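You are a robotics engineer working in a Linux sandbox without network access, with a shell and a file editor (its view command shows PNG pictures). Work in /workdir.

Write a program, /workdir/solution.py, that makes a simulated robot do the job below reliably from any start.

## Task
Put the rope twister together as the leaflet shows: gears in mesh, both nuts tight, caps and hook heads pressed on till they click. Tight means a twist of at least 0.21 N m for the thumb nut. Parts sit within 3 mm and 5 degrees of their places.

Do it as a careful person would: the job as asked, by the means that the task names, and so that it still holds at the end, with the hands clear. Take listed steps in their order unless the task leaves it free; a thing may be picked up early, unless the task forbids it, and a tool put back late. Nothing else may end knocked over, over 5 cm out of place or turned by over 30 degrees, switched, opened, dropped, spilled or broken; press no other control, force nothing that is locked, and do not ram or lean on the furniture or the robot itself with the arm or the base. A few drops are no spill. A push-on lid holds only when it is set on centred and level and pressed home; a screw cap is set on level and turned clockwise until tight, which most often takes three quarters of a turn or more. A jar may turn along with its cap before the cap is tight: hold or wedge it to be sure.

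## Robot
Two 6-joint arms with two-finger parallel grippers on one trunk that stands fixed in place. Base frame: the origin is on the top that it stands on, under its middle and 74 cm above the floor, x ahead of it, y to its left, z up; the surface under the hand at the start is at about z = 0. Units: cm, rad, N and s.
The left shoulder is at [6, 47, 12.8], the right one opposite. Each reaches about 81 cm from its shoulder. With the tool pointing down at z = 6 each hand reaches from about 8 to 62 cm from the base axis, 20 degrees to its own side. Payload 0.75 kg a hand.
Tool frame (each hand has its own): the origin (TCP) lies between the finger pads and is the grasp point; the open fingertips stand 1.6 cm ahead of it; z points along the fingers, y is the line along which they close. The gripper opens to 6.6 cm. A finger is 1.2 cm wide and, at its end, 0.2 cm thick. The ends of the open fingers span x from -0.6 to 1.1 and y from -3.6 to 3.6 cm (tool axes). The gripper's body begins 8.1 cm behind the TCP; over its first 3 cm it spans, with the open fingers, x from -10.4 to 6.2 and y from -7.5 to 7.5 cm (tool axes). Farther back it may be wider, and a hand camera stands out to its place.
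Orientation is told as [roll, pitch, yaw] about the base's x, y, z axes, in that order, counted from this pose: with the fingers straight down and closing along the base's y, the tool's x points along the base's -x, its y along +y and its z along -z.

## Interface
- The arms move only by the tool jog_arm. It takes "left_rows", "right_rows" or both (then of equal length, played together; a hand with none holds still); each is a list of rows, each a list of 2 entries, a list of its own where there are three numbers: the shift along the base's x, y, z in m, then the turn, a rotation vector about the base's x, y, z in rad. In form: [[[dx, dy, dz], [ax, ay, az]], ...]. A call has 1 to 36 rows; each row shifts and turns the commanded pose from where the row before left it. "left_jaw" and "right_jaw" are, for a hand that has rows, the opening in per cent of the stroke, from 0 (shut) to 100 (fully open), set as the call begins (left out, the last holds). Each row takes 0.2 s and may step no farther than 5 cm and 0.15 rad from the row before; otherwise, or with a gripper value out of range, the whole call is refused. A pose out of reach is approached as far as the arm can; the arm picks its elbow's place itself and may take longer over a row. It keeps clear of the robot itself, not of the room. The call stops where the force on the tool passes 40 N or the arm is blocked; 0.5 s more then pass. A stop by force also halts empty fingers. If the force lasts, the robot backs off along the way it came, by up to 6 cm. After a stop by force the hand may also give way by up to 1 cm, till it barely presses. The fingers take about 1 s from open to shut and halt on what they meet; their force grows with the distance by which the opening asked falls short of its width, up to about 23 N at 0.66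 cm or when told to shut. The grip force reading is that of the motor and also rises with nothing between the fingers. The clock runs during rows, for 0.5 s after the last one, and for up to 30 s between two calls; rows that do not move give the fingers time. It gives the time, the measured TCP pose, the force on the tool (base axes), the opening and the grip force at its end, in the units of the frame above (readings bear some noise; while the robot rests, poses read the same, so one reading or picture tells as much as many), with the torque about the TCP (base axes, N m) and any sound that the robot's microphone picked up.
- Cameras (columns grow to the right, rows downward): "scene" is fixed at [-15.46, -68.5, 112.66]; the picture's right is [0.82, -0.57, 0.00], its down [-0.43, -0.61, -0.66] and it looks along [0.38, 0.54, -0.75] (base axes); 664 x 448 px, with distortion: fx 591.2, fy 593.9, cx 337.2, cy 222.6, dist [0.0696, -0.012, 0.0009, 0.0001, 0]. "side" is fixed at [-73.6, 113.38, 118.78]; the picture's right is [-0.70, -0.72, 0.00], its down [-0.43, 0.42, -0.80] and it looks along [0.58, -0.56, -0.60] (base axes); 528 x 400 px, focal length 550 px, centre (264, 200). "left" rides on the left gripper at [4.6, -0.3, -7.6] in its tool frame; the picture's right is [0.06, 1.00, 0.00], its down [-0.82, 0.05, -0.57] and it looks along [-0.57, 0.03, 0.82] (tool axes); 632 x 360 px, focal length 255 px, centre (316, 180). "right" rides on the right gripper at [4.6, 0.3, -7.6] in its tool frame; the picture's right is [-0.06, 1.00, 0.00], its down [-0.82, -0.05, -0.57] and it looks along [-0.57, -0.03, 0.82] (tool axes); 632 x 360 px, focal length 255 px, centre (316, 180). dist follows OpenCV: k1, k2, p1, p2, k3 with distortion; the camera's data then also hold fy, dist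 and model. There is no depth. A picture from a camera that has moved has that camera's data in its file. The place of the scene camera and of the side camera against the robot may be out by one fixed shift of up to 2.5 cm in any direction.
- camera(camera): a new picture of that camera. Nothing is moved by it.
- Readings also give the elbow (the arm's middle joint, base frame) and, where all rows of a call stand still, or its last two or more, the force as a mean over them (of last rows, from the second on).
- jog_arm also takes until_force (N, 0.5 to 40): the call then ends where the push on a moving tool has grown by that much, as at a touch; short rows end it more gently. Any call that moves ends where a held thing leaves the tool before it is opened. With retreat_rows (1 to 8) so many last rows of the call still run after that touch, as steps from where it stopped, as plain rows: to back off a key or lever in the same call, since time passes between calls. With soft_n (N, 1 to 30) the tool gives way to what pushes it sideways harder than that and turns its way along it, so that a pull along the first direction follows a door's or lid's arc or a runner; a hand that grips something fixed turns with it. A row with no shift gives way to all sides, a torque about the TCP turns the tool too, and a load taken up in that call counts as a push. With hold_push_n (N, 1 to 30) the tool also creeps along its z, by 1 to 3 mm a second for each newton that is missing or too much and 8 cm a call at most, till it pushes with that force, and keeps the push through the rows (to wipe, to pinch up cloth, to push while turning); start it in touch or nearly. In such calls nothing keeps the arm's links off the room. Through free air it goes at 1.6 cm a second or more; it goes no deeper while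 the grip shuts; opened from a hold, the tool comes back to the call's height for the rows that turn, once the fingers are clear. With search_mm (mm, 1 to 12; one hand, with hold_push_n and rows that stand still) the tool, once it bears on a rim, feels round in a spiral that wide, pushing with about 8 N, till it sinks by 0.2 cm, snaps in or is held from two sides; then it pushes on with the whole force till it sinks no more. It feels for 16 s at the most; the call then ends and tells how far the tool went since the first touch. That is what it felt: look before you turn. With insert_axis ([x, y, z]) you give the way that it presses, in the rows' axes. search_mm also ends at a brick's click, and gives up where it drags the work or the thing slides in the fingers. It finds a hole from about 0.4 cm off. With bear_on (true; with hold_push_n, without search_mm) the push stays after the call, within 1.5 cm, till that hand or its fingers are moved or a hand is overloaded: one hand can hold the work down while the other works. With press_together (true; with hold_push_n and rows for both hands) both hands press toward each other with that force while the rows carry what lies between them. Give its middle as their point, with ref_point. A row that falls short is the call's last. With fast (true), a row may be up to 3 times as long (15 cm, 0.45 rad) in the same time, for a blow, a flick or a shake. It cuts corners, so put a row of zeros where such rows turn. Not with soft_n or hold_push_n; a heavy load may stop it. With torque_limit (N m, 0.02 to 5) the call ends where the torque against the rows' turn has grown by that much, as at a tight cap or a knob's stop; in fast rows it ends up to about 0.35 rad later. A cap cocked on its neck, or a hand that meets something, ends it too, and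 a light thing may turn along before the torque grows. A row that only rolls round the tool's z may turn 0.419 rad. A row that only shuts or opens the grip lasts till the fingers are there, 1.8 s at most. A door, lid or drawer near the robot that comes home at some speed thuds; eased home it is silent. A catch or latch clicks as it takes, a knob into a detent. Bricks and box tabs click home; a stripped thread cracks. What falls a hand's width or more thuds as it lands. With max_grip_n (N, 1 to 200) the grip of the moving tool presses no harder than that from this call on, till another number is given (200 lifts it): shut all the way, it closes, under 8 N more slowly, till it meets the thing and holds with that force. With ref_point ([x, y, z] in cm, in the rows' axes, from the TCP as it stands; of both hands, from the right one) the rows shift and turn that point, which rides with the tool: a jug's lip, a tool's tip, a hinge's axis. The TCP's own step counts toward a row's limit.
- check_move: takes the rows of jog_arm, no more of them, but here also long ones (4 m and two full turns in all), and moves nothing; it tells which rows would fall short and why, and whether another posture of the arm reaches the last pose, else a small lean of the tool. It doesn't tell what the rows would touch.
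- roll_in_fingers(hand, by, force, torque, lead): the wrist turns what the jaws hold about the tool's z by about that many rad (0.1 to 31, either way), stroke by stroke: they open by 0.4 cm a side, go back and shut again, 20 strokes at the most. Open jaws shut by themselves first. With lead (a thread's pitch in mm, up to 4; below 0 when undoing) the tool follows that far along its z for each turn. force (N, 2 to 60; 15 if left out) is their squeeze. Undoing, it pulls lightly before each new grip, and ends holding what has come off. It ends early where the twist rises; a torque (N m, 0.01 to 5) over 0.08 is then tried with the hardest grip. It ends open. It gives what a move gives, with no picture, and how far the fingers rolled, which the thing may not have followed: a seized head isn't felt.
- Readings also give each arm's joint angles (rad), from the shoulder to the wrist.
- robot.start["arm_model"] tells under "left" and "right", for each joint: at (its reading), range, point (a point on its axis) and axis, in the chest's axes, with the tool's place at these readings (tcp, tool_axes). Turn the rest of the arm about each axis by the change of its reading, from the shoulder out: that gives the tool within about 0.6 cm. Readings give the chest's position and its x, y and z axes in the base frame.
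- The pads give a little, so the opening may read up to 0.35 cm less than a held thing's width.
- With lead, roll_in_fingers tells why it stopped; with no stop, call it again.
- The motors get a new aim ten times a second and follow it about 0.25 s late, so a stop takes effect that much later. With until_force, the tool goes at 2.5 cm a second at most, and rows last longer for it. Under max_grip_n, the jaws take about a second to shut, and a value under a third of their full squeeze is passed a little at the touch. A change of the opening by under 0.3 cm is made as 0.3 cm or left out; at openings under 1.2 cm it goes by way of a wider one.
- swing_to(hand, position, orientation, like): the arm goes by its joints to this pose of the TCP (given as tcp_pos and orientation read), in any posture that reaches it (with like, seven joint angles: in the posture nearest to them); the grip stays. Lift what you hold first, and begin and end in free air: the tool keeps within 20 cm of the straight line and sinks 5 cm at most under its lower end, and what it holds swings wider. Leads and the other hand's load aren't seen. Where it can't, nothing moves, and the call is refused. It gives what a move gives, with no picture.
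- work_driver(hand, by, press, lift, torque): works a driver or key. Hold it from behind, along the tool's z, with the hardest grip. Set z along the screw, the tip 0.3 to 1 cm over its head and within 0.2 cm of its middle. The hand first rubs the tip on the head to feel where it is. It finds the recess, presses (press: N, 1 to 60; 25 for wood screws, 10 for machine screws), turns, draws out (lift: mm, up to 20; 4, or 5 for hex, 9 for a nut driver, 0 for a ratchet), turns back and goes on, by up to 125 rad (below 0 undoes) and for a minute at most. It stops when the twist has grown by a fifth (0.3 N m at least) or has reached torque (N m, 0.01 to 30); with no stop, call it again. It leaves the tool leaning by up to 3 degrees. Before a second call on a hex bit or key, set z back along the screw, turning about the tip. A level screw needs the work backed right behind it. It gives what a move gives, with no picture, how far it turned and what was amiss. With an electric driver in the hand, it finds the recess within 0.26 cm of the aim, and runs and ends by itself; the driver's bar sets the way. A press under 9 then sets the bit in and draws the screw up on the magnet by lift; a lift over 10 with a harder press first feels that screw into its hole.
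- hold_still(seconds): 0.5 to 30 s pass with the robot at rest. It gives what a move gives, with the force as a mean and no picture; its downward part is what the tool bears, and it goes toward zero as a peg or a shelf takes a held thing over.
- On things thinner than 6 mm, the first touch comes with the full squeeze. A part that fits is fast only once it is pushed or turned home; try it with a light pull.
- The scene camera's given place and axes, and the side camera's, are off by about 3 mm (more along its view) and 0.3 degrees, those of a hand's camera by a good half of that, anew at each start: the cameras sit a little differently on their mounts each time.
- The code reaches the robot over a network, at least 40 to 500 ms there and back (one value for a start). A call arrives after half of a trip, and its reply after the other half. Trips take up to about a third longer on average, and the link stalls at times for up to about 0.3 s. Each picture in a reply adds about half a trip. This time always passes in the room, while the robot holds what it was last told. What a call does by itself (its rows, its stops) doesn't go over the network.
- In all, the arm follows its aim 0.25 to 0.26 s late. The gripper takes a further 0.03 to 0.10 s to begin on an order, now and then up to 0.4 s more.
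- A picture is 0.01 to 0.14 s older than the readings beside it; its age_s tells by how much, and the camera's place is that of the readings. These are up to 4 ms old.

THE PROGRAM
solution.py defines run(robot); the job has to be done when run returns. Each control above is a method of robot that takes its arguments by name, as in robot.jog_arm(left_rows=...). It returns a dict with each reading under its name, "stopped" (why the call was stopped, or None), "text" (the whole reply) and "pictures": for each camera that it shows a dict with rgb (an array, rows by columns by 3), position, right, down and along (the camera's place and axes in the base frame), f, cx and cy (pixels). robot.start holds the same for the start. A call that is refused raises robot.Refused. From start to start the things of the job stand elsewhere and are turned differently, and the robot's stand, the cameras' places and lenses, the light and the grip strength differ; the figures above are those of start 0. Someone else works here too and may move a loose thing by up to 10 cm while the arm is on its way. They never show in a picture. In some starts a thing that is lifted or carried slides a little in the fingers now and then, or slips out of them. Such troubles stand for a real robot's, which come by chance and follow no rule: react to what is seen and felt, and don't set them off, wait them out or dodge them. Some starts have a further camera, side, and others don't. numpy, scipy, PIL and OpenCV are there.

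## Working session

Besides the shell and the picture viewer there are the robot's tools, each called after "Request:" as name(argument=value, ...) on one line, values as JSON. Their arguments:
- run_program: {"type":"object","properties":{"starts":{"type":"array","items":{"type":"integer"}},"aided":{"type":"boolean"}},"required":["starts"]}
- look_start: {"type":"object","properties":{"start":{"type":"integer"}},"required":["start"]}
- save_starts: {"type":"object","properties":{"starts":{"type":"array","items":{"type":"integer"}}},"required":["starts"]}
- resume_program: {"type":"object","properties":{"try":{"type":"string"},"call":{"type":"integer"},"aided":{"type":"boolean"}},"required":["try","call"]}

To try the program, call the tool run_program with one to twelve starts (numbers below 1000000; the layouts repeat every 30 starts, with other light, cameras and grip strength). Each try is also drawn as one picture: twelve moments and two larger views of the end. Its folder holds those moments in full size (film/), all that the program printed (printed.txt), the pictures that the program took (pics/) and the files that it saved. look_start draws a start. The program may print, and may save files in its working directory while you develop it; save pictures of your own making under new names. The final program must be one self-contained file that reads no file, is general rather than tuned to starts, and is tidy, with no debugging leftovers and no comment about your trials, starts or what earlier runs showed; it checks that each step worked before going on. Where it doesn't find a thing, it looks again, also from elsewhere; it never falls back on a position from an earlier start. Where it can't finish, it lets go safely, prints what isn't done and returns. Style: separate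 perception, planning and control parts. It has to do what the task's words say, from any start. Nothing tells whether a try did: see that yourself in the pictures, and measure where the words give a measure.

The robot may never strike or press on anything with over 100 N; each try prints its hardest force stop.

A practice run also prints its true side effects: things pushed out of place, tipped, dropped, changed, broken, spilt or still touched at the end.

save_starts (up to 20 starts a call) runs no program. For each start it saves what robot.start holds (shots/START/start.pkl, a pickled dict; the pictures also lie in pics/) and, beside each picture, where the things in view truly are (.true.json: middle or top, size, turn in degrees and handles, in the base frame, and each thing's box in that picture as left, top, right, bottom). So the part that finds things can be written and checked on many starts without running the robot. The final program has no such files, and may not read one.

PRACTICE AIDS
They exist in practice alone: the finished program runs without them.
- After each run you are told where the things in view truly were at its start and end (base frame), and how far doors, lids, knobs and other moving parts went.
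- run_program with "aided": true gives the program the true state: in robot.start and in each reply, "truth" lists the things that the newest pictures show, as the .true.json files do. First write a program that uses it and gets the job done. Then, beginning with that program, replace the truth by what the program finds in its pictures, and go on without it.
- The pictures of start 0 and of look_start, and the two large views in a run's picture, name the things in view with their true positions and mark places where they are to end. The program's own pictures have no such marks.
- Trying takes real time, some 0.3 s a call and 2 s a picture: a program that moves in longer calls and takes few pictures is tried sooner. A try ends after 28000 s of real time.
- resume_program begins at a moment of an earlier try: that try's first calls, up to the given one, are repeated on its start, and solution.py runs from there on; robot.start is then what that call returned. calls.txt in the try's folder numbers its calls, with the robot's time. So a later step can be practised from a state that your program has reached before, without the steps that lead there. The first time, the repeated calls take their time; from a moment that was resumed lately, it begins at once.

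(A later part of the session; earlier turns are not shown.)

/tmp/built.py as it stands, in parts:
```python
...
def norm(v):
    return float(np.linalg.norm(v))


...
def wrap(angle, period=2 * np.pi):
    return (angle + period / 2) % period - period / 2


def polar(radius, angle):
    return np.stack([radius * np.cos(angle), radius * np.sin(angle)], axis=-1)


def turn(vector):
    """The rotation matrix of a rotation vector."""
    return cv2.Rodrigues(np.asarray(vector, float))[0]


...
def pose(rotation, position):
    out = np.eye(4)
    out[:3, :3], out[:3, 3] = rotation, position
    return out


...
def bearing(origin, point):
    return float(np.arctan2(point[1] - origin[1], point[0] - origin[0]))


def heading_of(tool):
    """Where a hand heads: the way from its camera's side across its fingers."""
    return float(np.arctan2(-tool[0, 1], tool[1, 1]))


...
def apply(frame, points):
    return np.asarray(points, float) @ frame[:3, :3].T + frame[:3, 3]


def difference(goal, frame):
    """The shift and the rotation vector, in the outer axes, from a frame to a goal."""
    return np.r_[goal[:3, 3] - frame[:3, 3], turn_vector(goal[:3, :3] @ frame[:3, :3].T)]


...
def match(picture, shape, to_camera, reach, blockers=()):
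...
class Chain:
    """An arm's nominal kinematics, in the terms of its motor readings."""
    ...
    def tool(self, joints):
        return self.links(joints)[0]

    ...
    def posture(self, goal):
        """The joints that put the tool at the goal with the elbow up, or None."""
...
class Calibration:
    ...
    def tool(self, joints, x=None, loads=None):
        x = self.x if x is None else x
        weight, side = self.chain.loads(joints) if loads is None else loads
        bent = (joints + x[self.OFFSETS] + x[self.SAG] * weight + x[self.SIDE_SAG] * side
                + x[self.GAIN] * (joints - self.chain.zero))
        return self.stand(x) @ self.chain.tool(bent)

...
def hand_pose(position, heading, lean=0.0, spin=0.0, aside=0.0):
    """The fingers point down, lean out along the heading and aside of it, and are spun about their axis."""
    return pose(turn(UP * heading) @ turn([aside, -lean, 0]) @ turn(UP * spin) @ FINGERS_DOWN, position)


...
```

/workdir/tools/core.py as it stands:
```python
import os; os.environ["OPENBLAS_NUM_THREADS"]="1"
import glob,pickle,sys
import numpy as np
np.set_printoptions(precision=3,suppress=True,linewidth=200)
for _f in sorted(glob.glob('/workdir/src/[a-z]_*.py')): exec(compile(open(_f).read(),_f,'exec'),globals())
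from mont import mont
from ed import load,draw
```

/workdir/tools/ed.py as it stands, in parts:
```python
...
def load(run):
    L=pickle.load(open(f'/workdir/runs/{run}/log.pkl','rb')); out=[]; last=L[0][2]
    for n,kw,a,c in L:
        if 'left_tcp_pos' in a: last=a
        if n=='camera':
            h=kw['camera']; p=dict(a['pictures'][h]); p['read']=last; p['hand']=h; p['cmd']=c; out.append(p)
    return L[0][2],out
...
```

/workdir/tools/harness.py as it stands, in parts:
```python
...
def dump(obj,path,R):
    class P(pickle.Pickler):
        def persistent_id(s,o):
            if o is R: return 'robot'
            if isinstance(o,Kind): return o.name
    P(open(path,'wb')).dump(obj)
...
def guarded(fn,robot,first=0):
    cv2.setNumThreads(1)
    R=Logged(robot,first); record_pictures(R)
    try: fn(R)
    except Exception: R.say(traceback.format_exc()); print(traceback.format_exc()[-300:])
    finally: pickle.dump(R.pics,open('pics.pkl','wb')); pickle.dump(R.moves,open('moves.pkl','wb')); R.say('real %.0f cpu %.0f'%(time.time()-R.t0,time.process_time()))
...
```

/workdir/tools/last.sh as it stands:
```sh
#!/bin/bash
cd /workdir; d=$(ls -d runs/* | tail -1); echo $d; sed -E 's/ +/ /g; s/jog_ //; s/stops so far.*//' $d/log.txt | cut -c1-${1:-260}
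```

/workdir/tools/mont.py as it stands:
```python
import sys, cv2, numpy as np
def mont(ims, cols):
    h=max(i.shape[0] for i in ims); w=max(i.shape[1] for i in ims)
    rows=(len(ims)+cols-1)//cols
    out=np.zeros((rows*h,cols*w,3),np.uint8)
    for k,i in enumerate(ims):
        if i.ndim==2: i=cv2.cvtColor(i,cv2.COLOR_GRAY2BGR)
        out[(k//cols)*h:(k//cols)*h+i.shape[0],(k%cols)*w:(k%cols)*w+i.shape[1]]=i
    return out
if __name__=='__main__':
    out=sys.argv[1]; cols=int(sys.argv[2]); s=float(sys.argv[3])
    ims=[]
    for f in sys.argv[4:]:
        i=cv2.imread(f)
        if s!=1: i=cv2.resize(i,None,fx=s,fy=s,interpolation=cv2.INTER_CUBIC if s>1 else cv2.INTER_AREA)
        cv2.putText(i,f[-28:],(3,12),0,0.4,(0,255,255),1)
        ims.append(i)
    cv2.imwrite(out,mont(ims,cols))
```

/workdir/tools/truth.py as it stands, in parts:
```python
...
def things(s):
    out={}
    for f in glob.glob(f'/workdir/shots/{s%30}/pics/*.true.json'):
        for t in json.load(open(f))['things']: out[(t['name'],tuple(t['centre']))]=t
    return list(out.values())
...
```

```bash
cd /workdir; awk '/filled 8/,/filled 10/' runs/026_start5/log.txt | grep -v 'sight\|roll J6\|again\|jog_ l [23] \|miss\|follow' | sed 's/the torque grew.*//; s/jog_ l//; s/{.torque_limit.: 0.12}/TL/; s/stops so far.*//; s/.left_jaw.: //' | cut -c1-125 | sed -n '18,62p'
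```

```text
  lined (0, 0) (0.5 -0.3 -0.6|8 0 -5)
LOWER thumb nut True h 0.10 (-0.1 -0.6 8.0|8 1 -5)
# 362 t614  22 [-0.  0.  0.] TL -> [38.99, 17.46, 6.5] F [2.6, -2.1, 13.7] op 2.73  
# 363 t615  1 [0.06 0.12 0.25]  -> [38.98, 17.46, 6.5] F [-0.4, 0.6, 5.0] op 2.73  
# 364 t616  1 [0. 0. 0.] {54.24} -> [39.01, 17.5, 6.49] F [-0.6, 1.3, 1.0] op 3.54  
# 365 t618  6 [ 0.28 -0.24  7.21]  -> [39.01, 17.25, 11.8] F [0.2, 0.2, -3.5] op 3.54  
INSPECT thumb nut h 0.94 tilt 0.7 0.89 TRUE [39.0, 17.3, 5.6] yaw 24.0 tilt 0
# 367 t620  1 [0. 0. 0.] {68.18} -> [38.97, 17.18, 11.98] F [0.6, 1.0, -4.2] op 4.52  
# 368 t623  14 [ 0. -0.  0.]  -> [39.31, 17.26, 12.3] F [7.8, -6.9, 0.9] op 4.52  
# 369 t626  11 [-0.39  0.23 -4.92]  -> [38.79, 17.45, 9.07] F [0.9, -0.6, 3.8] op 4.52  
# 370 t628  5 [-0.03  0.06 -2.92]  -> [38.73, 17.55, 6.17] F [1.0, -0.4, 3.6] op 4.52  
   descended (-1.4 0.6 0.3|-2 -9 1) 0.76
# 371 t629  1 [0. 0. 0.] {0.0} -> [38.77, 17.64, 5.92] F [0.6, -0.1, 5.3] op 2.63  
# 372 t632  28 [-0.  0.  0.] TL -> [39.01, 17.53, 5.89] F [-1.4, 3.1, 1.8] op 2.63 stopped in row 10 (left hand): 
TIGHTEN False
# 383 t646  1 [ 0.  0. -0.]  -> [39.03, 17.49, 5.9] F [-2.8, 2.3, -1.2] op 2.63  
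# 384 t647  1 [0. 0. 0.] {68.18} -> [39.03, 17.5, 5.92] F [-3.0, 2.7, -2.0] op 4.52  
# 385 t649  6 [ 0.01  0.01 -0.  ]  -> [38.97, 17.57, 6.3] F [-5.4, 5.5, -0.3] op 4.52  
# 386 t652  11 [-0.37  0.14 -0.93]  -> [38.87, 17.48, 5.76] F [2.5, -1.3, 3.2] op 4.52  
# 387 t654  12 [ 0.   -0.02  0.38]  -> [38.8, 17.6, 6.11] F [1.0, -0.7, 3.1] op 4.52  
# 388 t656  1 [0. 0. 0.] {0.0} -> [38.78, 17.6, 6.05] F [-0.1, 0.0, 7.0] op 2.78  
# 389 t661  29 [-0.  0.  0.] TL -> [38.81, 17.35, 5.84] F [-2.6, 3.0, -2.0] op 2.65 stopped in row 20 (left hand): 
TIGHTEN False
# 400 t674  1 [-0. -0.  0.]  -> [38.79, 17.36, 5.85] F [2.2, -1.8, 5.2] op 2.65  
# 401 t675  1 [0. 0. 0.] {68.18} -> [38.95, 17.41, 5.88] F [-2.6, 3.1, -0.8] op 4.55  
# 402 t678  10 [ 0.01  0.   -0.  ]  -> [38.73, 17.36, 6.26] F [-3.9, 2.6, 0.7] op 4.55  
# 403 t681  12 [-0.18  0.32 -0.87]  -> [38.75, 17.5, 5.82] F [2.1, 0.2, 4.4] op 4.55  
# 404 t684  12 [ 0.12 -0.04  0.33]  -> [38.89, 17.53, 6.09] F [1.6, -0.5, 3.1] op 4.55  
# 405 t685  1 [0. 0. 0.] {0.0} -> [38.86, 17.51, 6.02] F [1.5, -1.9, 7.5] op 2.76  
# 406 t691  28 [-0.  0.  0.] TL -> [38.79, 17.51, 5.86] F [-1.3, 2.7, -2.2] op 2.68 stopped in row 20 (left hand): 
TIGHTEN False
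# 417 t704  1 [-0. -0.  0.]  -> [38.81, 17.51, 5.87] F [-4.9, 3.9, -3.1] op 2.68  
# 418 t706  1 [0. 0. 0.] {68.18} -> [38.64, 17.57, 5.95] F [-2.5, 1.1, 1.5] op 4.47  
# 419 t708  11 [ 0.01  0.   -0.  ]  -> [38.68, 17.45, 6.32] F [-7.3, 5.8, 0.2] op 4.47  
# 420 t712  12 [-0.16  0.17 -0.89]  -> [38.78, 17.66, 5.8] F [1.0, -0.8, 3.6] op 4.47  
# 421 t715  12 [ 0.09 -0.18  0.34]  -> [38.89, 17.33, 6.19] F [1.7, -0.5, 3.4] op 4.47  
# 422 t716  1 [0. 0. 0.] {0.0} -> [38.95, 17.36, 6.12] F [1.3, -1.8, 10.1] op 2.76  
# 423 t723  28 [-0.  0.  0.] TL -> [39.03, 17.43, 5.89] F [4.3, -3.5, 7.7] op 2.73  
# 424 t724  1 [0.19 0.03 0.1 ]  -> [39.02, 17.43, 5.89] F [0.4, 0.8, 3.0] op 2.73  
# 425 t725  1 [0. 0. 0.] {68.18} -> [39.25, 17.72, 5.9] F [1.6, 2.4, 4.0] op 4.5  
# 426 t729  14 [ 0. -0. -0.]  -> [35.69, 14.04, 5.87] F [-16.8, -21.0, 4.5] op 4.19  
# 427 t732  12 [-0.22  0.1  -0.14]  -> [38.82, 17.51, 6.11] F [1.4, -0.7, 3.5] op 4.52  
# 428 t733  1 [0. 0. 0.] {0.0} -> [38.85, 17.54, 6.05] F [2.1, -1.9, 8.5] op 2.78  
# 429 t741  28 [-0.  0.  0.] TL -> [38.81, 17.48, 5.85] F [-3.7, 2.4, -2.6] op 2.78 stopped in row 23 (left hand): 
TIGHTEN False
```

```bash
cd /workdir; cat > /tmp/t.py <<'E'
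import sys,pickle,glob,re; sys.path.insert(0,'tools')
import numpy as np
for run in sorted(glob.glob('runs/026_*')):
    out=[];seq=[];kind=''
    for l in open(run+'/log.txt'):
        if l.startswith('PICK'): kind=l[5:7]
        m=re.match(r'# \d+ \S+ jog_ l 2 \[.*-0.5 *\].*F \[(\S+), (\S+), (\S+)\]',l)
        if m: seq.append(float(m[3]))
        if l.startswith('PRESS'): out.append('%s%s(%s)'%(kind,l[6],' '.join('%.0f'%v for v in seq))); seq=[]
    print(run[-7:],' '.join(out))
E
python3 /tmp/t.py; grep -h '  wire' runs/026_*/log.txt | awk '{d=($2-$8+3690)%180-90; printf "%d ", d}'; echo; grep -B14 -A3 'LOWER.*False' runs/026_start{6,7}/log.txt | grep -v 'sight\|miss' | cut -d- -f2- | cut -c1-150
```

```text
start10 
start11 axT(12) axT(12 19) hoT(8 15 12) hoT(11 12) hoT(12 12 16)
start12 axT(19) axT(16) hoF(13 15 21 24 26 31 35 4) hoT(12) hoT(10 12 17) hoT(10 15 14)
_start3 axT(15) axT(16) hoT(13 13 17) hoT(15 13) hoT(13 13)
_start4 axT(17) axT(10 18) hoT(11 12) hoT(15 11) hoT(13 12 16)
_start5 axT(16) axT(16) hoT(11 13 17 19) hoT(15 14) hoT(13 12 16)
_start6 axT(11 21) axT(11 17) hoT(11 11 14) hoT(14 12) hoT(16 11)
_start7 axT(11 18) axT(12) hoT(10 17 19 22 25 28) hoT(10 16 16) hoT(12 18 18 20)
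_start8 axT(12) axT(11 18) hoT(13 11) hoT(13 17 18) hoT(12 15 21 26 32 37 1)
_start9 axT(16) axT(15)
12 4 1 -1 0 1 -4 4 -6 2 -4 -2 -2 1 2 1 -8 3 0 -4 -13 -3 2 2 9 
# 149 t278 jog_ l 12 [ 0.16  0.17 -0.33]  -> [34.73, 19.01, 5.84] F [0.7, 0.7, 3.2] op 1.06  
  follow True 0.98 (0.0 0.0 0.1|-3 0 -0) [33.50 19.62 3.15] yaw -80 tilt 0.2 TRUE [34.5, 19.9, 5.1] yaw -125.0 tilt 0
# 151 t282 jog_ l 12 [-0.06  0.06  0.25]  -> [34.7, 19.17, 6.28] F [1.0, -0.2, 3.9] op 1.06  
  follow True 0.97 (-0.0 0.0 0.2|-2 1 1) [33.47 19.75 3.57] yaw -80 tilt 0.1 TRUE [34.5, 20.0, 5.5] yaw -125.0 tilt 0
# 153 t286 jog_ l 12 [-0.04 -0.09 -0.17]  -> [34.66, 18.99, 6.01] F [1.4, -0.8, 3.0] op 1.06  
  follow True 1.03 (0.1 0.0 -0.1|-1 -0 -0) [33.43 19.56 3.31] yaw -79 tilt 0.3 TRUE [34.5, 19.8, 5.2] yaw -124.0 tilt 0
  lined (0, 0) (0.0 -1.0 -0.8|-5 -3 8)
# 155 t288 jog_ l 3 [-0.03  0.01 -1.01]  -> [34.65, 19.03, 5.49] F [-1.7, 3.0, 10.9] op 1.06  
0.6 9.9|-5 -7 7)
# 156 t289 jog_ l 1 [-0.02  0.03  0.49]  -> [34.63, 19.06, 5.05] F [0.6, 1.0, 0.2] op 1.06  
# 157 t290 jog_ l 3 [ 0.42 -0.36  3.66]  -> [34.69, 18.98, 7.42] F [0.2, -0.3, -5.7] op 1.06  
# 158 t294 jog_ l 11 [-0.34  0.4  -2.06]  -> [34.62, 19.07, 7.11] F [0.1, -0.2, 3.2] op 1.06  
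-
# 121 t205 jog_ l 12 [-0.08 -0.05 -0.07]  -> [39.33, 11.94, 6.46] F [1.1, -1.2, 3.0] op 1.08  
  follow True 0.90 (-0.0 -0.0 0.1|1 1 -0) [38.27 11.34 3.41] yaw 69 tilt 0.3 TRUE [38.9, 12.1, 5.4] yaw -20.0 tilt 0
# 123 t209 jog_ l 12 [ 0.08  0.08 -0.01]  -> [39.33, 12.12, 6.32] F [2.1, -1.5, 3.2] op 1.08  
  follow True 0.97 (0.0 -0.1 -0.1|1 0 4) [38.31 11.50 3.27] yaw 69 tilt 0.3 TRUE [38.9, 12.2, 5.2] yaw -20.0 tilt 0
# 125 t213 jog_ l 12 [ 0.08 -0.1   0.12]  -> [39.43, 11.96, 6.55] F [1.5, -0.9, 3.3] op 1.08  
  follow True 0.94 (-0.0 0.1 -0.1|-2 -2 -4) [38.38 11.33 3.52] yaw 69 tilt 0.1 TRUE [39.0, 12.1, 5.4] yaw -20.0 tilt 0
  lined (0, 0) (0.2 -0.7 1.2|-0 -1 0)
# 127 t214 jog_ l 4 [-0.03  0.02 -1.22]  -> [39.55, 11.92, 5.74] F [2.8, -1.3, 10.0] op 1.08  
0.9 9.0|-3 -9 -0)
# 128 t215 jog_ l 1 [ 0.07 -0.08  0.4 ]  -> [39.52, 11.96, 5.34] F [-1.9, 3.8, -0.1] op 1.08  
# 129 t217 jog_ l 3 [ 0.41 -0.28  4.34]  -> [39.65, 11.81, 7.84] F [0.2, 0.0, -4.9] op 1.08  
# 130 t220 jog_ l 11 [-0.44  0.4  -2.65]  -> [39.42, 11.98, 7.42] F [2.2, -0.9, 3.7] op 1.08  
```

```bash
cd /workdir
cat > solution.py <<'E'
import sys; sys.path.insert(0,'/workdir/tools')
from harness import *
def main(R):
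    out=[]
    for hand in ('left','right'):
        arm=Arm(R,hand); sh=arm.chain.shoulder
        for b,z,lean,radii in [(-1.2,1.9,0,range(11,25)),(-.3,1.9,0,(13,15,17)),(-1.2,4,0,(12,13,14,15,17)),(-1.2,8,0,(12,13,15,17)),(-1.2,1.9,-.2,(12,13,14,15,17)),(-1.2,1.9,.2,(13,15,17,19,21))][:6 if hand=='left' else 1]:
            b=b if hand=='left' else -b
            for r in radii:
                tools=[hand_pose([*(sh[:2]+polar(r,b)),z],b,lean,s) for s in np.arange(-11,12)*np.pi/12]
                pre=[hand_pose([*(sh[:2]+polar(25,b)),15],b,0,s) for s in (0,-1.5,-2.8)]
                T=[arm.chain.tool(arm.joints)]+pre+tools
                st=[difference(a,c) for c,a in zip(T,T[1:])]
                a=R.check_move(**{hand+'_rows':[[(s[:3]/100).tolist(),s[3:].tolist()] for s in st]})
                out.append((hand,b,z,lean,r,a['text'],[arm.chain.posture(t) for t in tools]))
    pickle.dump(out,open('out.pkl','wb'))
def run(robot): guarded(main,robot)
E
```

```text
(no output)
```

Request:
run_program(starts=[0], aided=true)

```text
start 0: the program ran to its end; ended at 8 s after 50 calls; force stops 0; side effects: none; picture: runs/027_start0/film.png
truly, at the start (base frame, cm): centre gear middle [43.3, 28.7, 1.7], turned -22.0 degrees; crank gear middle [15.3, -5.4, 3.2], turned 108.0 degrees; horseshoe plate middle [41.5, 44.6, 0.5], turned 70.0 degrees; small gear middle [14.5, 14.4, 2.0], turned -165.0 degrees; small gear middle [50.2, -22.9, 2.0], turned 91.0 degrees; small gear middle [47.1, -14.8, 2.0], turned -169.0 degrees; plate spacer middle [14.9, 22.3, 0.7], turned 126.0 degrees; plate spacer middle [22.6, 12.3, 0.7], turned -148.0 degrees; hook head middle [27.5, 36.1, 2.1], turned 37.0 degrees; hook head middle [28.6, -4.0,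 2.1], turned 110.0 degrees; hook head middle [25.3, 30.3, 2.1], turned -17.0 degrees; thumb nut middle [21.5, 6.9, 0.9], turned -101.0 degrees; axle cap middle [16.9, -16.6, 0.8], turned 61.0 degrees; thumb nut middle [39.8, -10.7, 0.9], turned 122.0 degrees; axle cap middle [42.1, -18.8, 0.8], turned -101.0 degrees; rope twister leaflet middle [61.5, 10.7, 13.3], turned -90.0 degrees
truly, at the end (base frame, cm): centre gear middle [43.3, 28.7, 1.7], turned -22.0 degrees; crank gear middle [15.3, -5.4, 3.2], turned 108.0 degrees; horseshoe plate middle [41.5, 44.6, 0.5], turned 70.0 degrees; small gear middle [14.5, 14.4, 2.0], turned -165.0 degrees; small gear middle [50.2, -22.9, 2.0], turned 91.0 degrees; small gear middle [47.1, -14.8, 2.0], turned -169.0 degrees; plate spacer middle [14.9, 22.3, 0.7], turned 126.0 degrees; plate spacer middle [22.6, 12.3, 0.7], turned -148.0 degrees; hook head middle [27.5, 36.1, 2.1], turned 37.0 degrees; hook head middle [28.6, -4.0, 2.1], turned 110.0 degrees; hook head middle [25.3, 30.3, 2.1], turned -17.0 degrees; thumb nut middle [21.5, 6.9, 0.9], turned -101.0 degrees; axle cap middle [16.9, -16.6, 0.8], turned 61.0 degrees; thumb nut middle [39.8, -10.7, 0.9], turned 122.0 degrees; axle cap middle [42.1, -18.8, 0.8], turned -101.0 degrees; rope twister leaflet middle [61.5, 10.7, 13.3], turned -90.0 degrees
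```

```bash
cd /workdir; python3 - <<'E'
import pickle,re
import numpy as np
np.set_printoptions(precision=2,suppress=True)
O=pickle.load(open('runs/027_start0/out.pkl','rb'))
print(O[2][5][:1500]); 
for h,b,z,lean,r,t,J in O: print(h[0],b,z,lean,r,J[11][:5],t[:170].replace('\n',' '))
E
```

```text
left hand would fall short: row 4, 5, 6, 7, 8, 9, 10, 11, 12, 13, 14, 15, 16, 17, 18, 19, 20, 21, 22, 23, 24, 25, 26 (row 4: the arm would meet the robot's body; short by 2.2 cm and 0.017 rad; no clear posture reaches the last pose from here; it does with the tool turned by [0.157, 0.209, 0.0] rad about the base axes)
l -1.2 1.9 0 11 [ 1.2  -0.61  2.86 -0.    0.89] left hand would fall short: row 4, 5, 6, 7, 8, 9, 10, 11, 12, 13, 14, 15, 16, 17, 18, 19, 20, 21, 22, 23, 24, 25, 26 (row 4: the arm would meet the robot's body; short by
l -1.2 1.9 0 12 [ 1.2  -0.55  2.84 -0.    0.86] left hand would fall short: row 4, 5, 6, 7, 8, 9, 10, 11, 12, 13, 14, 15, 16, 17, 18, 19, 20, 21, 22, 23, 24, 25, 26 (row 4: the arm would meet the robot's body; short by
l -1.2 1.9 0 13 [ 1.2  -0.5   2.81 -0.    0.84] left hand would fall short: row 4, 5, 6, 7, 8, 9, 10, 11, 12, 13, 14, 15, 16, 17, 18, 19, 20, 21, 22, 23, 24, 25, 26 (row 4: the arm would meet the robot's body; short by
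l -1.2 1.9 0 14 [ 1.2  -0.46  2.78 -0.    0.82] left hand would fall short: row 4, 5, 6, 7, 8, 9, 10, 11, 12, 13, 14, 15, 16, 17, 18, 19, 20, 21, 22, 23, 24, 25, 26 (row 4: the arm would meet the robot's body; short by
l -1.2 1.9 0 15 [ 1.2  -0.41  2.75 -0.    0.81] left hand would fall short: row 5, 6, 7, 8, 9, 10, 11, 12, 13, 14, 15, 16, 17, 18, 19, 20, 21, 22, 23, 24, 25, 26 (row 5: the arm would meet the robot's body; short by 0.
l -1.2 1.9 0 16 [ 1.2  -0.37  2.72 -0.    0.79] left hand would fall short: row 6, 7, 8, 9, 10, 11, 12, 13, 14, 15, 16, 17, 18, 19, 20, 21, 22, 23, 24, 25, 26 (row 6: the arm would meet the robot's body; short by 0.0 c
l -1.2 1.9 0 17 [ 1.2  -0.33  2.69 -0.    0.79] left hand would fall short: row 7, 8, 9, 10, 11, 12, 13, 14, 15, 16, 17, 18, 19, 20, 21, 22, 23, 24, 25, 26 (row 7: the arm would meet the robot's body; short by 0.0 cm a
l -1.2 1.9 0 18 [ 1.2  -0.3   2.66 -0.    0.78] every row is in reach
l -1.2 1.9 0 19 [ 1.2  -0.26  2.63 -0.    0.77] every row is in reach
l -1.2 1.9 0 20 [ 1.2  -0.23  2.6  -0.    0.77] every row is in reach
l -1.2 1.9 0 21 [ 1.2  -0.19  2.56 -0.    0.77] every row is in reach
l -1.2 1.9 0 22 [ 1.2  -0.16  2.53 -0.    0.77] every row is in reach
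l -1.2 1.9 0 23 [ 1.2  -0.13  2.5  -0.    0.78] every row is in reach
l -1.2 1.9 0 24 [ 1.2  -0.1   2.46 -0.    0.78] every row is in reach
l -0.3 1.9 0 13 [ 0.3  -0.5   2.81 -0.    0.84] left hand would fall short: row 4, 5, 6, 7, 8, 9, 10, 11, 12, 13, 14, 15, 16, 17, 18, 19, 20, 21, 22, 23, 24, 25, 26 (row 4: the arm would meet the robot's body; short by
l -0.3 1.9 0 15 [ 0.3  -0.41  2.75 -0.    0.81] left hand would fall short: row 5, 6, 7, 8, 9, 10, 11, 12, 13, 14, 15, 16, 17, 18, 19, 20, 21, 22, 23, 24, 25, 26 (row 5: the arm would meet the robot's body; short by 0.
l -0.3 1.9 0 17 [ 0.3  -0.33  2.69 -0.    0.79] left hand would fall short: row 7, 8, 9, 10, 11, 12, 13, 14, 15, 16, 17, 18, 19, 20, 21, 22, 23, 24, 25, 26 (row 7: the arm would meet the robot's body; short by 0.0 cm a
l -1.2 4 0 12 [ 1.2  -0.64  2.79 -0.    0.99] left hand would fall short: row 4, 5, 6, 7, 8, 9, 10, 11, 12, 13, 14, 15, 16, 17, 18, 19, 20, 21, 22, 23, 24, 25, 26 (row 4: the arm would meet the robot's body; short by
l -1.2 4 0 13 [ 1.2  -0.59  2.76 -0.    0.96] left hand would fall short: row 4, 5, 6, 7, 8, 9, 10, 11, 12, 13, 14, 15, 16, 17, 18, 19, 20, 21, 22, 23, 24, 25, 26 (row 4: the arm would meet the robot's body; short by
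l -1.2 4 0 14 [ 1.2  -0.54  2.74 -0.    0.94] left hand would fall short: row 5, 6, 7, 8, 9, 10, 11, 12, 13, 14, 15, 16, 17, 18, 19, 20, 21, 22, 23, 24, 25, 26 (row 5: the arm would meet the robot's body; short by 0.
l -1.2 4 0 15 [ 1.2  -0.49  2.71 -0.    0.92] left hand would fall short: row 5, 6, 7, 8, 9, 10, 11, 12, 13, 14, 15, 16, 17, 18, 19, 20, 21, 22, 23, 24, 25, 26 (row 5: the arm would meet the robot's body; short by 0.
l -1.2 4 0 17 [ 1.2  -0.41  2.65 -0.    0.9 ] every row is in reach
l -1.2 8 0 12 [ 1.2  -0.74  2.69 -0.    1.2 ] left hand would fall short: row 4, 5, 6, 7, 8, 9, 10, 11, 12, 13, 14, 15, 16, 17, 18, 19, 20, 21, 22, 23, 24, 25, 26 (row 4: the arm would meet the robot's body; short by
l -1.2 8 0 13 [ 1.2  -0.69  2.67 -0.    1.17] left hand would fall short: row 5, 6, 7, 8, 9, 10, 11, 12, 13, 14, 15, 16, 17, 18, 19, 20, 21, 22, 23, 24, 25, 26 (row 5: the arm would meet the robot's body; short by 0.
l -1.2 8 0 15 [ 1.2  -0.6   2.62 -0.    1.13] every row is in reach
l -1.2 8 0 17 [ 1.2  -0.51  2.57 -0.    1.09] every row is in reach
l -1.2 1.9 -0.2 12 [ 1.2  -0.36  2.73 -0.    0.97] left hand would fall short: row 4, 5, 6, 7, 8, 9, 10, 11, 12, 13, 14, 15, 16, 17, 18, 19, 20, 21, 22, 23, 24, 25, 26 (row 4: the arm would meet the robot's body; short by
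l -1.2 1.9 -0.2 13 [ 1.2  -0.32  2.7  -0.    0.96] left hand would fall short: row 4, 5, 6, 7, 8, 9, 10, 11, 12, 13, 14, 15, 16, 17, 18, 19, 20, 21, 22, 23, 24, 25, 26 (row 4: the arm would meet the robot's body; short by
l -1.2 1.9 -0.2 14 [ 1.2  -0.28  2.67 -0.    0.96] left hand would fall short: row 5, 6, 7, 8, 9, 10, 11, 12, 13, 14, 15, 16, 17, 18, 19, 20, 21, 22, 23, 24, 25, 26 (row 5: the arm would meet the robot's body; short by 0.
l -1.2 1.9 -0.2 15 [ 1.2  -0.25  2.63 -0.    0.95] left hand would fall short: row 6, 7, 8, 9, 10, 11, 12, 13, 14, 15, 16, 17, 18, 19, 20, 21, 22, 23, 24, 25, 26 (row 6: the arm would meet the robot's body; short by 0.0 c
l -1.2 1.9 -0.2 17 [ 1.2  -0.18  2.57 -0.    0.95] every row is in reach
l -1.2 1.9 0.2 13 [ 1.2  -0.71  2.92 -0.    0.73] left hand would fall short: row 4, 5, 6, 7, 8, 9, 10, 11, 12, 13, 14, 15, 16, 17, 18, 19, 20, 21, 22, 23, 24, 25, 26 (row 4: the arm would meet the robot's body; short by
l -1.2 1.9 0.2 15 [ 1.2  -0.59  2.87 -0.    0.66] left hand would fall short: row 4, 5, 6, 7, 8, 9, 10, 11, 12, 13, 14, 15, 16, 17, 18, 19, 20, 21, 22, 23, 24, 25, 26 (row 4: the arm would meet the robot's body; short by
l -1.2 1.9 0.2 17 [ 1.2  -0.49  2.81 -0.    0.61] left hand would fall short: row 4, 5, 6, 7, 8, 9, 10, 11, 12, 13, 14, 15, 16, 17, 18, 19, 20, 21, 22, 23, 24, 25, 26 (row 4: the arm would meet the robot's body; short by
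l -1.2 1.9 0.2 19 [ 1.2  -0.4   2.76 -0.    0.58] left hand would fall short: row 7, 8, 9, 10, 11, 12, 13, 14, 15, 16, 17, 18, 19, 20, 21, 22, 23, 24, 25, 26 (row 7: the arm would meet the robot's body; short by 0.0 cm a
l -1.2 1.9 0.2 21 [ 1.2  -0.32  2.7  -0.    0.56] every row is in reach
r 1.2 1.9 0 11 [ 1.2  -0.61  2.86  0.    0.89] right hand would fall short: row 4, 5, 6, 7, 8, 9, 10, 11, 12, 13, 14, 15, 16, 17, 18, 19, 20, 21, 22, 23, 24, 25, 26 (row 4: the arm would meet the robot's body; short b
r 1.2 1.9 0 12 [ 1.2  -0.56  2.84  0.    0.86] right hand would fall short: row 4, 5, 6, 7, 8, 9, 10, 11, 12, 13, 14, 15, 16, 17, 18, 19, 20, 21, 22, 23, 24, 25, 26 (row 4: the arm would meet the robot's body; short b
r 1.2 1.9 0 13 [ 1.2  -0.51  2.81  0.    0.84] right hand would fall short: row 4, 5, 6, 7, 8, 9, 10, 11, 12, 13, 14, 15, 16, 17, 18, 19, 20, 21, 22, 23, 24, 25, 26 (row 4: the arm would meet the robot's body; short b
r 1.2 1.9 0 14 [ 1.2  -0.46  2.78  0.    0.82] right hand would fall short: row 5, 6, 7, 8, 9, 10, 11, 12, 13, 14, 15, 16, 17, 18, 19, 20, 21, 22, 23, 24, 25, 26 (row 5: the arm would meet the robot's body; short by 0
r 1.2 1.9 0 15 [ 1.2  -0.42  2.75  0.    0.81] right hand would fall short: row 5, 6, 7, 8, 9, 10, 11, 12, 13, 14, 15, 16, 17, 18, 19, 20, 21, 22, 23, 24, 25, 26 (row 5: the arm would meet the robot's body; short by 0
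r 1.2 1.9 0 16 [ 1.2  -0.37  2.72  0.    0.8 ] right hand would fall short: row 6, 7, 8, 9, 10, 11, 12, 13, 14, 15, 16, 17, 18, 19, 20, 21, 22, 23, 24, 25, 26 (row 6: the arm would meet the robot's body; short by 0.0 
r 1.2 1.9 0 17 [ 1.2  -0.33  2.69  0.    0.79] right hand would fall short: row 8, 9, 10, 11, 12, 13, 14, 15, 16, 17, 18, 19, 20, 21, 22, 23, 24, 25, 26 (row 8: the arm would meet the robot's body; short by 0.0 cm and
r 1.2 1.9 0 18 [ 1.2  -0.3   2.66  0.    0.78] every row is in reach
r 1.2 1.9 0 19 [ 1.2  -0.26  2.63  0.    0.78] every row is in reach
r 1.2 1.9 0 20 [ 1.2  -0.23  2.6   0.    0.77] every row is in reach
r 1.2 1.9 0 21 [ 1.2  -0.19  2.56  0.    0.77] every row is in reach
r 1.2 1.9 0 22 [ 1.2  -0.16  2.53  0.    0.77] every row is in reach
r 1.2 1.9 0 23 [ 1.2  -0.13  2.5   0.    0.78] every row is in reach
r 1.2 1.9 0 24 [ 1.2  -0.1   2.46  0.    0.78] every row is in reach
```

```bash
cd /workdir; cat > solution.py <<'E'
import sys; sys.path.insert(0,'/workdir/tools')
from harness import *
def main(R):
    out=[]
    hand='left'; arm=Arm(R,hand); sh=arm.chain.shoulder; b=-1.0
    for z,lean in [(1.9,0),(3.2,0),(6,0),(10,0),(1.9,-.2),(1.9,-.35),(1.9,.2)]:
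        for s in np.arange(-11,12,1 if (z,lean)==(1.9,0) else 2)*np.pi/12:
            rs=np.arange(22,7.9,-.5)
            tools=[hand_pose([*(sh[:2]+polar(r,b)),z],b,lean,s) for r in rs]
            pre=[hand_pose([*(sh[:2]+polar(28,b)),15],b,0,k*s) for k in (0,.5,1)]
            T=[arm.chain.tool(arm.joints)]+pre+tools
            st=[difference(a,c) for c,a in zip(T,T[1:])]
            t=R.check_move(**{hand+'_rows':[[(s[:3]/100).tolist(),s[3:].tolist()] for s in st]})['text']
            m=re.search(r'\(row (\d+): ([^;]*)',t); i=int(m[1])-4 if m else len(rs)
            out.append((z,lean,s,rs[i-1],m and m[2],tools[i-1],sh))
    pickle.dump(out,open('out.pkl','wb'))
def run(robot): guarded(main,robot)
E
```

```text
(no output)
```

Request:
run_program(starts=[0], aided=true)

```text
start 0: the program ran to its end; ended at 14 s after 95 calls; force stops 0; side effects: none; picture: runs/028_start0/film.png
truly, at the start (base frame, cm): centre gear middle [43.3, 28.7, 1.7], turned -22.0 degrees; crank gear middle [15.3, -5.4, 3.2], turned 108.0 degrees; horseshoe plate middle [41.5, 44.6, 0.5], turned 70.0 degrees; small gear middle [14.5, 14.4, 2.0], turned -165.0 degrees; small gear middle [50.2, -22.9, 2.0], turned 91.0 degrees; small gear middle [47.1, -14.8, 2.0], turned -169.0 degrees; plate spacer middle [14.9, 22.3, 0.7], turned 126.0 degrees; plate spacer middle [22.6, 12.3, 0.7], turned -148.0 degrees; hook head middle [27.5, 36.1, 2.1], turned 37.0 degrees; hook head middle [28.6, -4.0, 2.1], turned 110.0 degrees; hook head middle [25.3, 30.3, 2.1], turned -17.0 degrees; thumb nut middle [21.5, 6.9, 0.9], turned -101.0 degrees; axle cap middle [16.9, -16.6, 0.8], turned 61.0 degrees; thumb nut middle [39.8, -10.7, 0.9], turned 122.0 degrees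; axle cap middle [42.1, -18.8, 0.8], turned -101.0 degrees; rope twister leaflet middle [61.5, 10.7, 13.3], turned -90.0 degrees
truly, at the end (base frame, cm): centre gear middle [43.3, 28.7, 1.7], turned -22.0 degrees; crank gear middle [15.3, -5.4, 3.2], turned 108.0 degrees; horseshoe plate middle [41.5, 44.6, 0.5], turned 70.0 degrees; small gear middle [14.5, 14.4, 2.0], turned -165.0 degrees; small gear middle [50.2, -22.9, 2.0], turned 91.0 degrees; small gear middle [47.1, -14.8, 2.0], turned -169.0 degrees; plate spacer middle [14.9, 22.3, 0.7], turned 126.0 degrees; plate spacer middle [22.6, 12.3, 0.7], turned -148.0 degrees; hook head middle [27.5, 36.1, 2.1], turned 37.0 degrees; hook head middle [28.6, -4.0, 2.1], turned 110.0 degrees; hook head middle [25.3, 30.3, 2.1], turned -17.0 degrees; thumb nut middle [21.5, 6.9, 0.9], turned -101.0 degrees; axle cap middle [16.9, -16.6, 0.8], turned 61.0 degrees; thumb nut middle [39.8, -10.7, 0.9], turned 122.0 degrees; axle cap middle [42.1, -18.8, 0.8], turned -101.0 degrees; rope twister leaflet middle [61.5, 10.7, 13.3], turned -90.0 degrees
```

```bash
cd /workdir; python3 - <<'E'
import pickle,re,itertools
O=pickle.load(open('runs/028_start0/out.pkl','rb'))
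print({o[4] for o in O})
for k,g in itertools.groupby(O,lambda o:o[:2]): print(k,' '.join('%.1f'%o[3] for o in g))
E
```

```text
{"the arm would meet the robot's body"}
(1.9, 0) 15.0 16.5 17.5 18.0 17.5 17.5 18.0 17.5 16.5 15.0 13.5 14.0 15.0 16.5 17.5 18.0 17.5 17.5 18.0 17.5 16.0 15.0 15.0
(3.2, 0) 14.5 17.0 17.5 18.0 16.5 13.5 15.0 17.5 17.5 17.5 16.0 13.5
(6, 0) 13.5 16.0 16.5 16.5 14.5 12.5 14.0 16.0 16.5 16.5 14.5 13.0
(10, 0) 9.0 9.5 11.5 12.5 12.5 11.5 9.5 10.0 12.0 12.5 12.0 10.5
(1.9, -0.2) 14.0 16.0 16.5 17.0 15.5 12.5 14.0 16.5 16.5 16.5 15.0 12.5
(1.9, -0.35) 13.0 15.5 15.5 16.0 14.0 12.0 13.5 15.5 15.5 16.0 14.0 11.5
(1.9, 0.2) 19.0 18.5 20.0 20.0 17.5 18.0 17.5 19.0 20.5 20.0 17.5 18.5
```

```bash
cd /workdir; cat tools/truth.py; cat > /tmp/t.py <<'E'
import sys; sys.path.insert(0,'tools')
from core import *
import itertools
from scipy.optimize import least_squares
O=pickle.load(open('runs/028_start0/out.pkl','rb'))
def pts(p): 
    x0,x1,y,z0=p[:4]
    return np.array([[x,yy,z] for x in (x0,(x0+x1)/2,x1) for yy in np.linspace(-y,y,7) for z in (z0,)])
def d(p,o):
    P=apply(o[5],pts(p)); rel=P-o[6]; h=np.hypot(rel[:,0],rel[:,1]); return np.hypot(h,np.maximum(P[:,2]-p[5],0)).min()-p[4]
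S=[o for o in O if o[1]<=0 and o[0]<9]
r=least_squares(lambda p:[d(p,o) for o in S],[-3.3,3.3,7.5,-8.1,10,10]); print(r.x,np.std(r.fun))
for k,g in itertools.groupby(O,lambda o:o[:2]): print(k,' '.join('%.1f'%d(r.x,o) for o in g))
from truth import things
D=[]
for s in range(30):
    for t in things(s):
        if 'centre' in t: D.append((min(np.hypot(t['centre'][0]-6,t['centre'][1]-y) for y in (47,-47)),s,t['name'],t['centre']))
print(sorted(D)[:14])
E
python3 /tmp/t.py
```

```text
import json,glob,numpy as np
def things(s):
    out={}
    for f in glob.glob(f'/workdir/shots/{s%30}/pics/*.true.json'):
        for t in json.load(open(f))['things']: out[(t['name'],tuple(t['centre']))]=t
    return list(out.values())
PARTS=('centre gear','small gear','crank gear','plate spacer','horseshoe plate','thumb nut','axle cap','hook head')
[-1.661  1.774  5.397 -4.61  12.451  4.288] 0.5222338629392081
(1.9, 0) 0.6 0.7 0.5 0.3 -0.4 -0.1 0.1 -0.3 -0.5 -0.8 -1.0 -0.0 0.5 0.6 0.4 0.2 -0.4 -0.1 0.1 -0.2 -0.9 -0.7 0.6
(3.2, 0) 0.4 0.3 -0.1 0.4 -0.2 -0.6 0.7 0.7 -0.1 -0.1 -0.6 -0.5
(6, 0) 0.6 0.5 0.1 0.1 -0.8 -0.4 0.9 0.4 0.1 0.1 -0.7 0.1
(10, 0) 0.0 -0.9 -0.6 -0.1 0.5 1.5 0.3 -0.7 -0.3 -0.1 0.3 0.9
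(1.9, -0.2) 0.6 0.2 -0.1 0.3 -0.3 -0.9 0.5 0.6 -0.2 -0.1 -0.7 -0.8
(1.9, -0.35) 0.4 0.7 -0.0 0.4 -0.7 -0.6 0.8 0.7 -0.1 0.4 -0.7 -1.0
(1.9, 0.2) 3.5 0.6 1.1 1.1 -0.5 2.4 2.0 1.0 1.6 1.1 -0.4 3.0
[(np.float64(12.379418403139947), 14, 'plate spacer', [18.2, 44.9, 0.7]), (np.float64(12.53195914452325), 11, 'plate spacer', [8.4, 34.7, 0.7]), (np.float64(13.029965464267358), 17, 'hook head', [14.7, 37.3, 2.1]), (np.float64(13.315404612703286), 10, 'plate spacer', [18.9, 43.7, 0.7]), (np.float64(13.647344063956181), 8, 'plate spacer', [8.0, 33.5, 0.7]), (np.float64(14.469277798148738), 24, 'plate spacer', [17.0, 37.6, 0.7]), (np.float64(14.603081866510236), 3, 'centre gear', [2.2, 32.9, 1.7]), (np.float64(14.638647478507025), 26, 'plate spacer', [16.5, 36.8, 0.7]), (np.float64(14.689111613708977), 27, 'hook head', [20.4, 44.1, 2.1]), (np.float64(14.968299836654797), 13, 'hook head', [9.3, 32.4, 2.1]), (np.float64(14.99666629621397), 3, 'plate spacer', [13.3, 33.9, 0.7]), (np.float64(15.414927829866738), 1, 'centre gear', [9.1, 31.9, 1.7]), (np.float64(15.530936868070775), 24, 'plate spacer', [13.5, 33.4, 0.7]), (np.float64(16.044936896105263), 29, 'plate spacer', [22.0, 45.8, 0.7])]
```

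```bash
cd /workdir; cat > /tmp/t.py <<'E'
import sys; sys.path.insert(0,'tools')
from core import *
import itertools
from scipy.optimize import least_squares
O=pickle.load(open('runs/028_start0/out.pkl','rb'))
def pts(p,k=1): 
    x0,x1,y,z0=p[:4]
    return np.array([[x,yy,z0] for x in (x0,(x0+x1)/2,x1) for yy in np.linspace(-y+k,y-k,9)])@turn(UP*p[6])[:3,:3]
def dd(p,T,sh,k=0): return np.linalg.norm(apply(T,pts(p,k))-np.r_[sh[:2],p[5]],axis=1).min()-p[4]
S=[o for o in O if o[1]<=0]
r=least_squares(lambda p:[dd(p,o[5],o[6])-.25 for o in S]+[.3*(p[2]-7.5)],[-3,3,7.5,-4.7,10.5,5.5,0.1]); print(r.x,np.std(r.fun))
for k,g in itertools.groupby(O,lambda o:o[:2]): print(k,' '.join('%.1f'%dd(r.x,o[5],o[6]) for o in g))
for run in ('026_start8','026_start10','026_start11','026_start3'):
    mv=pickle.load(open(f'runs/{run}/moves.pkl','rb')); bad={int(l.split()[1]) for l in open(f'runs/{run}/log.txt') if 'out of reach' in l}
    for n,name,kw,a in mv:
        T=pose(Rotation.from_euler('xyz',a['left_orientation']).as_matrix()@FINGERS_DOWN,a['left_tcp_pos'])
        d=dd(r.x,T,np.array([6,47.])); 
        if n in bad or d<.8: print(run[4:],n,n in bad,'%.1f %.1f'%(d,dd(r.x,T,np.array([6,47.]),(6.6-a['left_opening'])/2)),'J6 %.2f'%a['left_joint angles'][6],end=' | ')
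E
python3 /tmp/t.py
```

```text
[-2.349  2.498  6.07  -4.324 11.264  4.668  0.137] 0.3901458594156312
(1.9, 0) 0.3 0.3 0.2 0.3 0.1 0.1 0.3 0.2 0.2 0.2 -0.3 0.2 0.2 0.1 0.1 0.3 0.1 0.1 0.3 0.3 -0.1 0.4 1.4
(3.2, 0) 0.1 -0.0 0.4 0.5 0.4 0.0 0.4 0.4 0.4 0.1 0.1 0.1
(6, 0) 0.3 0.1 0.5 0.2 -0.3 0.1 0.6 0.0 0.5 0.2 -0.1 0.7
(10, 0) 0.1 -0.9 -0.2 0.1 1.0 1.9 0.3 -0.8 0.1 0.1 0.8 1.3
(1.9, -0.2) 0.4 -0.1 0.3 0.5 0.3 -0.3 0.3 0.3 0.3 0.1 0.0 -0.1
(1.9, -0.35) 0.3 0.5 0.4 0.6 -0.1 -0.0 0.7 0.4 0.4 0.6 0.0 -0.4
(1.9, 0.2) 3.2 0.4 1.8 1.4 0.3 3.3 1.7 0.8 2.3 1.5 0.5 4.0
start8 277 True 1.0 1.0 J6 -0.38 | start8 279 True 1.1 1.1 J6 -0.40 | start8 280 True 1.0 1.0 J6 -0.42 | start8 281 True 1.0 1.0 J6 -0.41 | start8 282 True 1.1 1.1 J6 -0.40 | start8 283 True 1.0 1.0 J6 -0.40 | start8 292 True -1.7 -1.0 J6 0.64 | start8 294 True -1.8 -1.0 J6 0.62 | start8 295 True -1.9 -1.1 J6 0.62 | start8 296 True -1.8 -1.0 J6 0.62 | start8 297 True -1.8 -1.0 J6 0.61 | start8 298 True -1.8 -1.0 J6 0.61 | start8 300 False 0.2 0.9 J6 0.61 | start8 301 False 0.4 0.8 J6 0.61 | start8 307 False 0.1 0.1 J6 0.10 | start8 309 False -0.2 -0.2 J6 0.11 | start8 310 True -0.3 -0.3 J6 0.11 | start8 312 False -0.3 -0.3 J6 0.12 | start8 313 False -0.3 -0.3 J6 0.12 | start10 279 True 1.3 1.3 J6 -0.58 | start10 281 True 1.2 1.2 J6 -0.58 | start10 282 True 1.2 1.2 J6 -0.58 | start10 283 True 1.2 1.2 J6 -0.59 | start10 284 True 1.2 1.2 J6 -0.58 | start10 285 True 1.2 1.2 J6 -0.58 | start11 296 False 0.8 0.8 J6 -0.12 | start11 298 False 0.7 0.7 J6 -0.12 | start3 88 False 0.7 0.7 J6 -0.03 | start3 90 False 0.7 0.7 J6 -0.03 | 
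```

```bash
cd /workdir; cat >> /tmp/t.py <<'E'
print()
import pickle
st=pickle.load(open('shots/0/start.pkl','rb')); ch=Chain(st,'left'); print(ch.shoulder, [ch.posture(o[5])[5].round(2) for o in O[8:15]],[o[3] for o in O[8:15]])
for run,ns in (('026_start8',(283,298,310)),('026_start10',(285,))):
    mv=pickle.load(open(f'runs/{run}/moves.pkl','rb'))
    for n,name,kw,a in mv:
        if n in ns:
            T=pose(Rotation.from_euler('xyz',a['left_orientation']).as_matrix()@FINGERS_DOWN,a['left_tcp_pos'])
            print(n,a['left_tcp_pos'],a['left_orientation'],a['left_joint angles'],wrap(heading_of(T)-bearing(ch.shoulder,T[:3,3])),ch.posture(T))
E
python3 /tmp/t.py | tail -5
```

```text
[ 6.01 47.01 12.8 ] [np.float64(-0.79), np.float64(-0.52), np.float64(-0.26), np.float64(-0.0), np.float64(0.26), np.float64(0.52), np.float64(0.78)] [np.float64(16.5), np.float64(15.0), np.float64(13.5), np.float64(14.0), np.float64(15.0), np.float64(16.5), np.float64(17.5)]
283 [6.97, 33.11, 5.6] [-0.031, -0.021, -1.827] [1.447, -0.6, 0.0, 2.709, 0.044, 1.025, -0.403] -0.32581008372324316 [ 1.449 -0.599  2.708  0.043  1.026 -0.401]
298 [7.43, 33.27, 5.57] [-0.037, 0.019, -0.771] [1.408, -0.6, 0.0, 2.71, 0.049, 1.026, 0.611] 0.6975173214110786 [ 1.408 -0.603  2.711  0.048  1.028  0.612]
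310 [7.46, 33.45, 3.46] [-0.023, -0.002, -1.3] [1.429, -0.541, 0.0, 2.761, 0.03, 0.916, 0.112] 0.16422296311896512 [ 1.431 -0.541  2.762  0.028  0.917  0.113]
285 [19.72, 43.11, 7.04] [-0.006, -0.038, -0.814] [0.243, -0.642, 0.0, 2.676, 0.028, 1.079, -0.585] -0.5370846919276602 [ 0.241 -0.64   2.675  0.029  1.08  -0.587]
```

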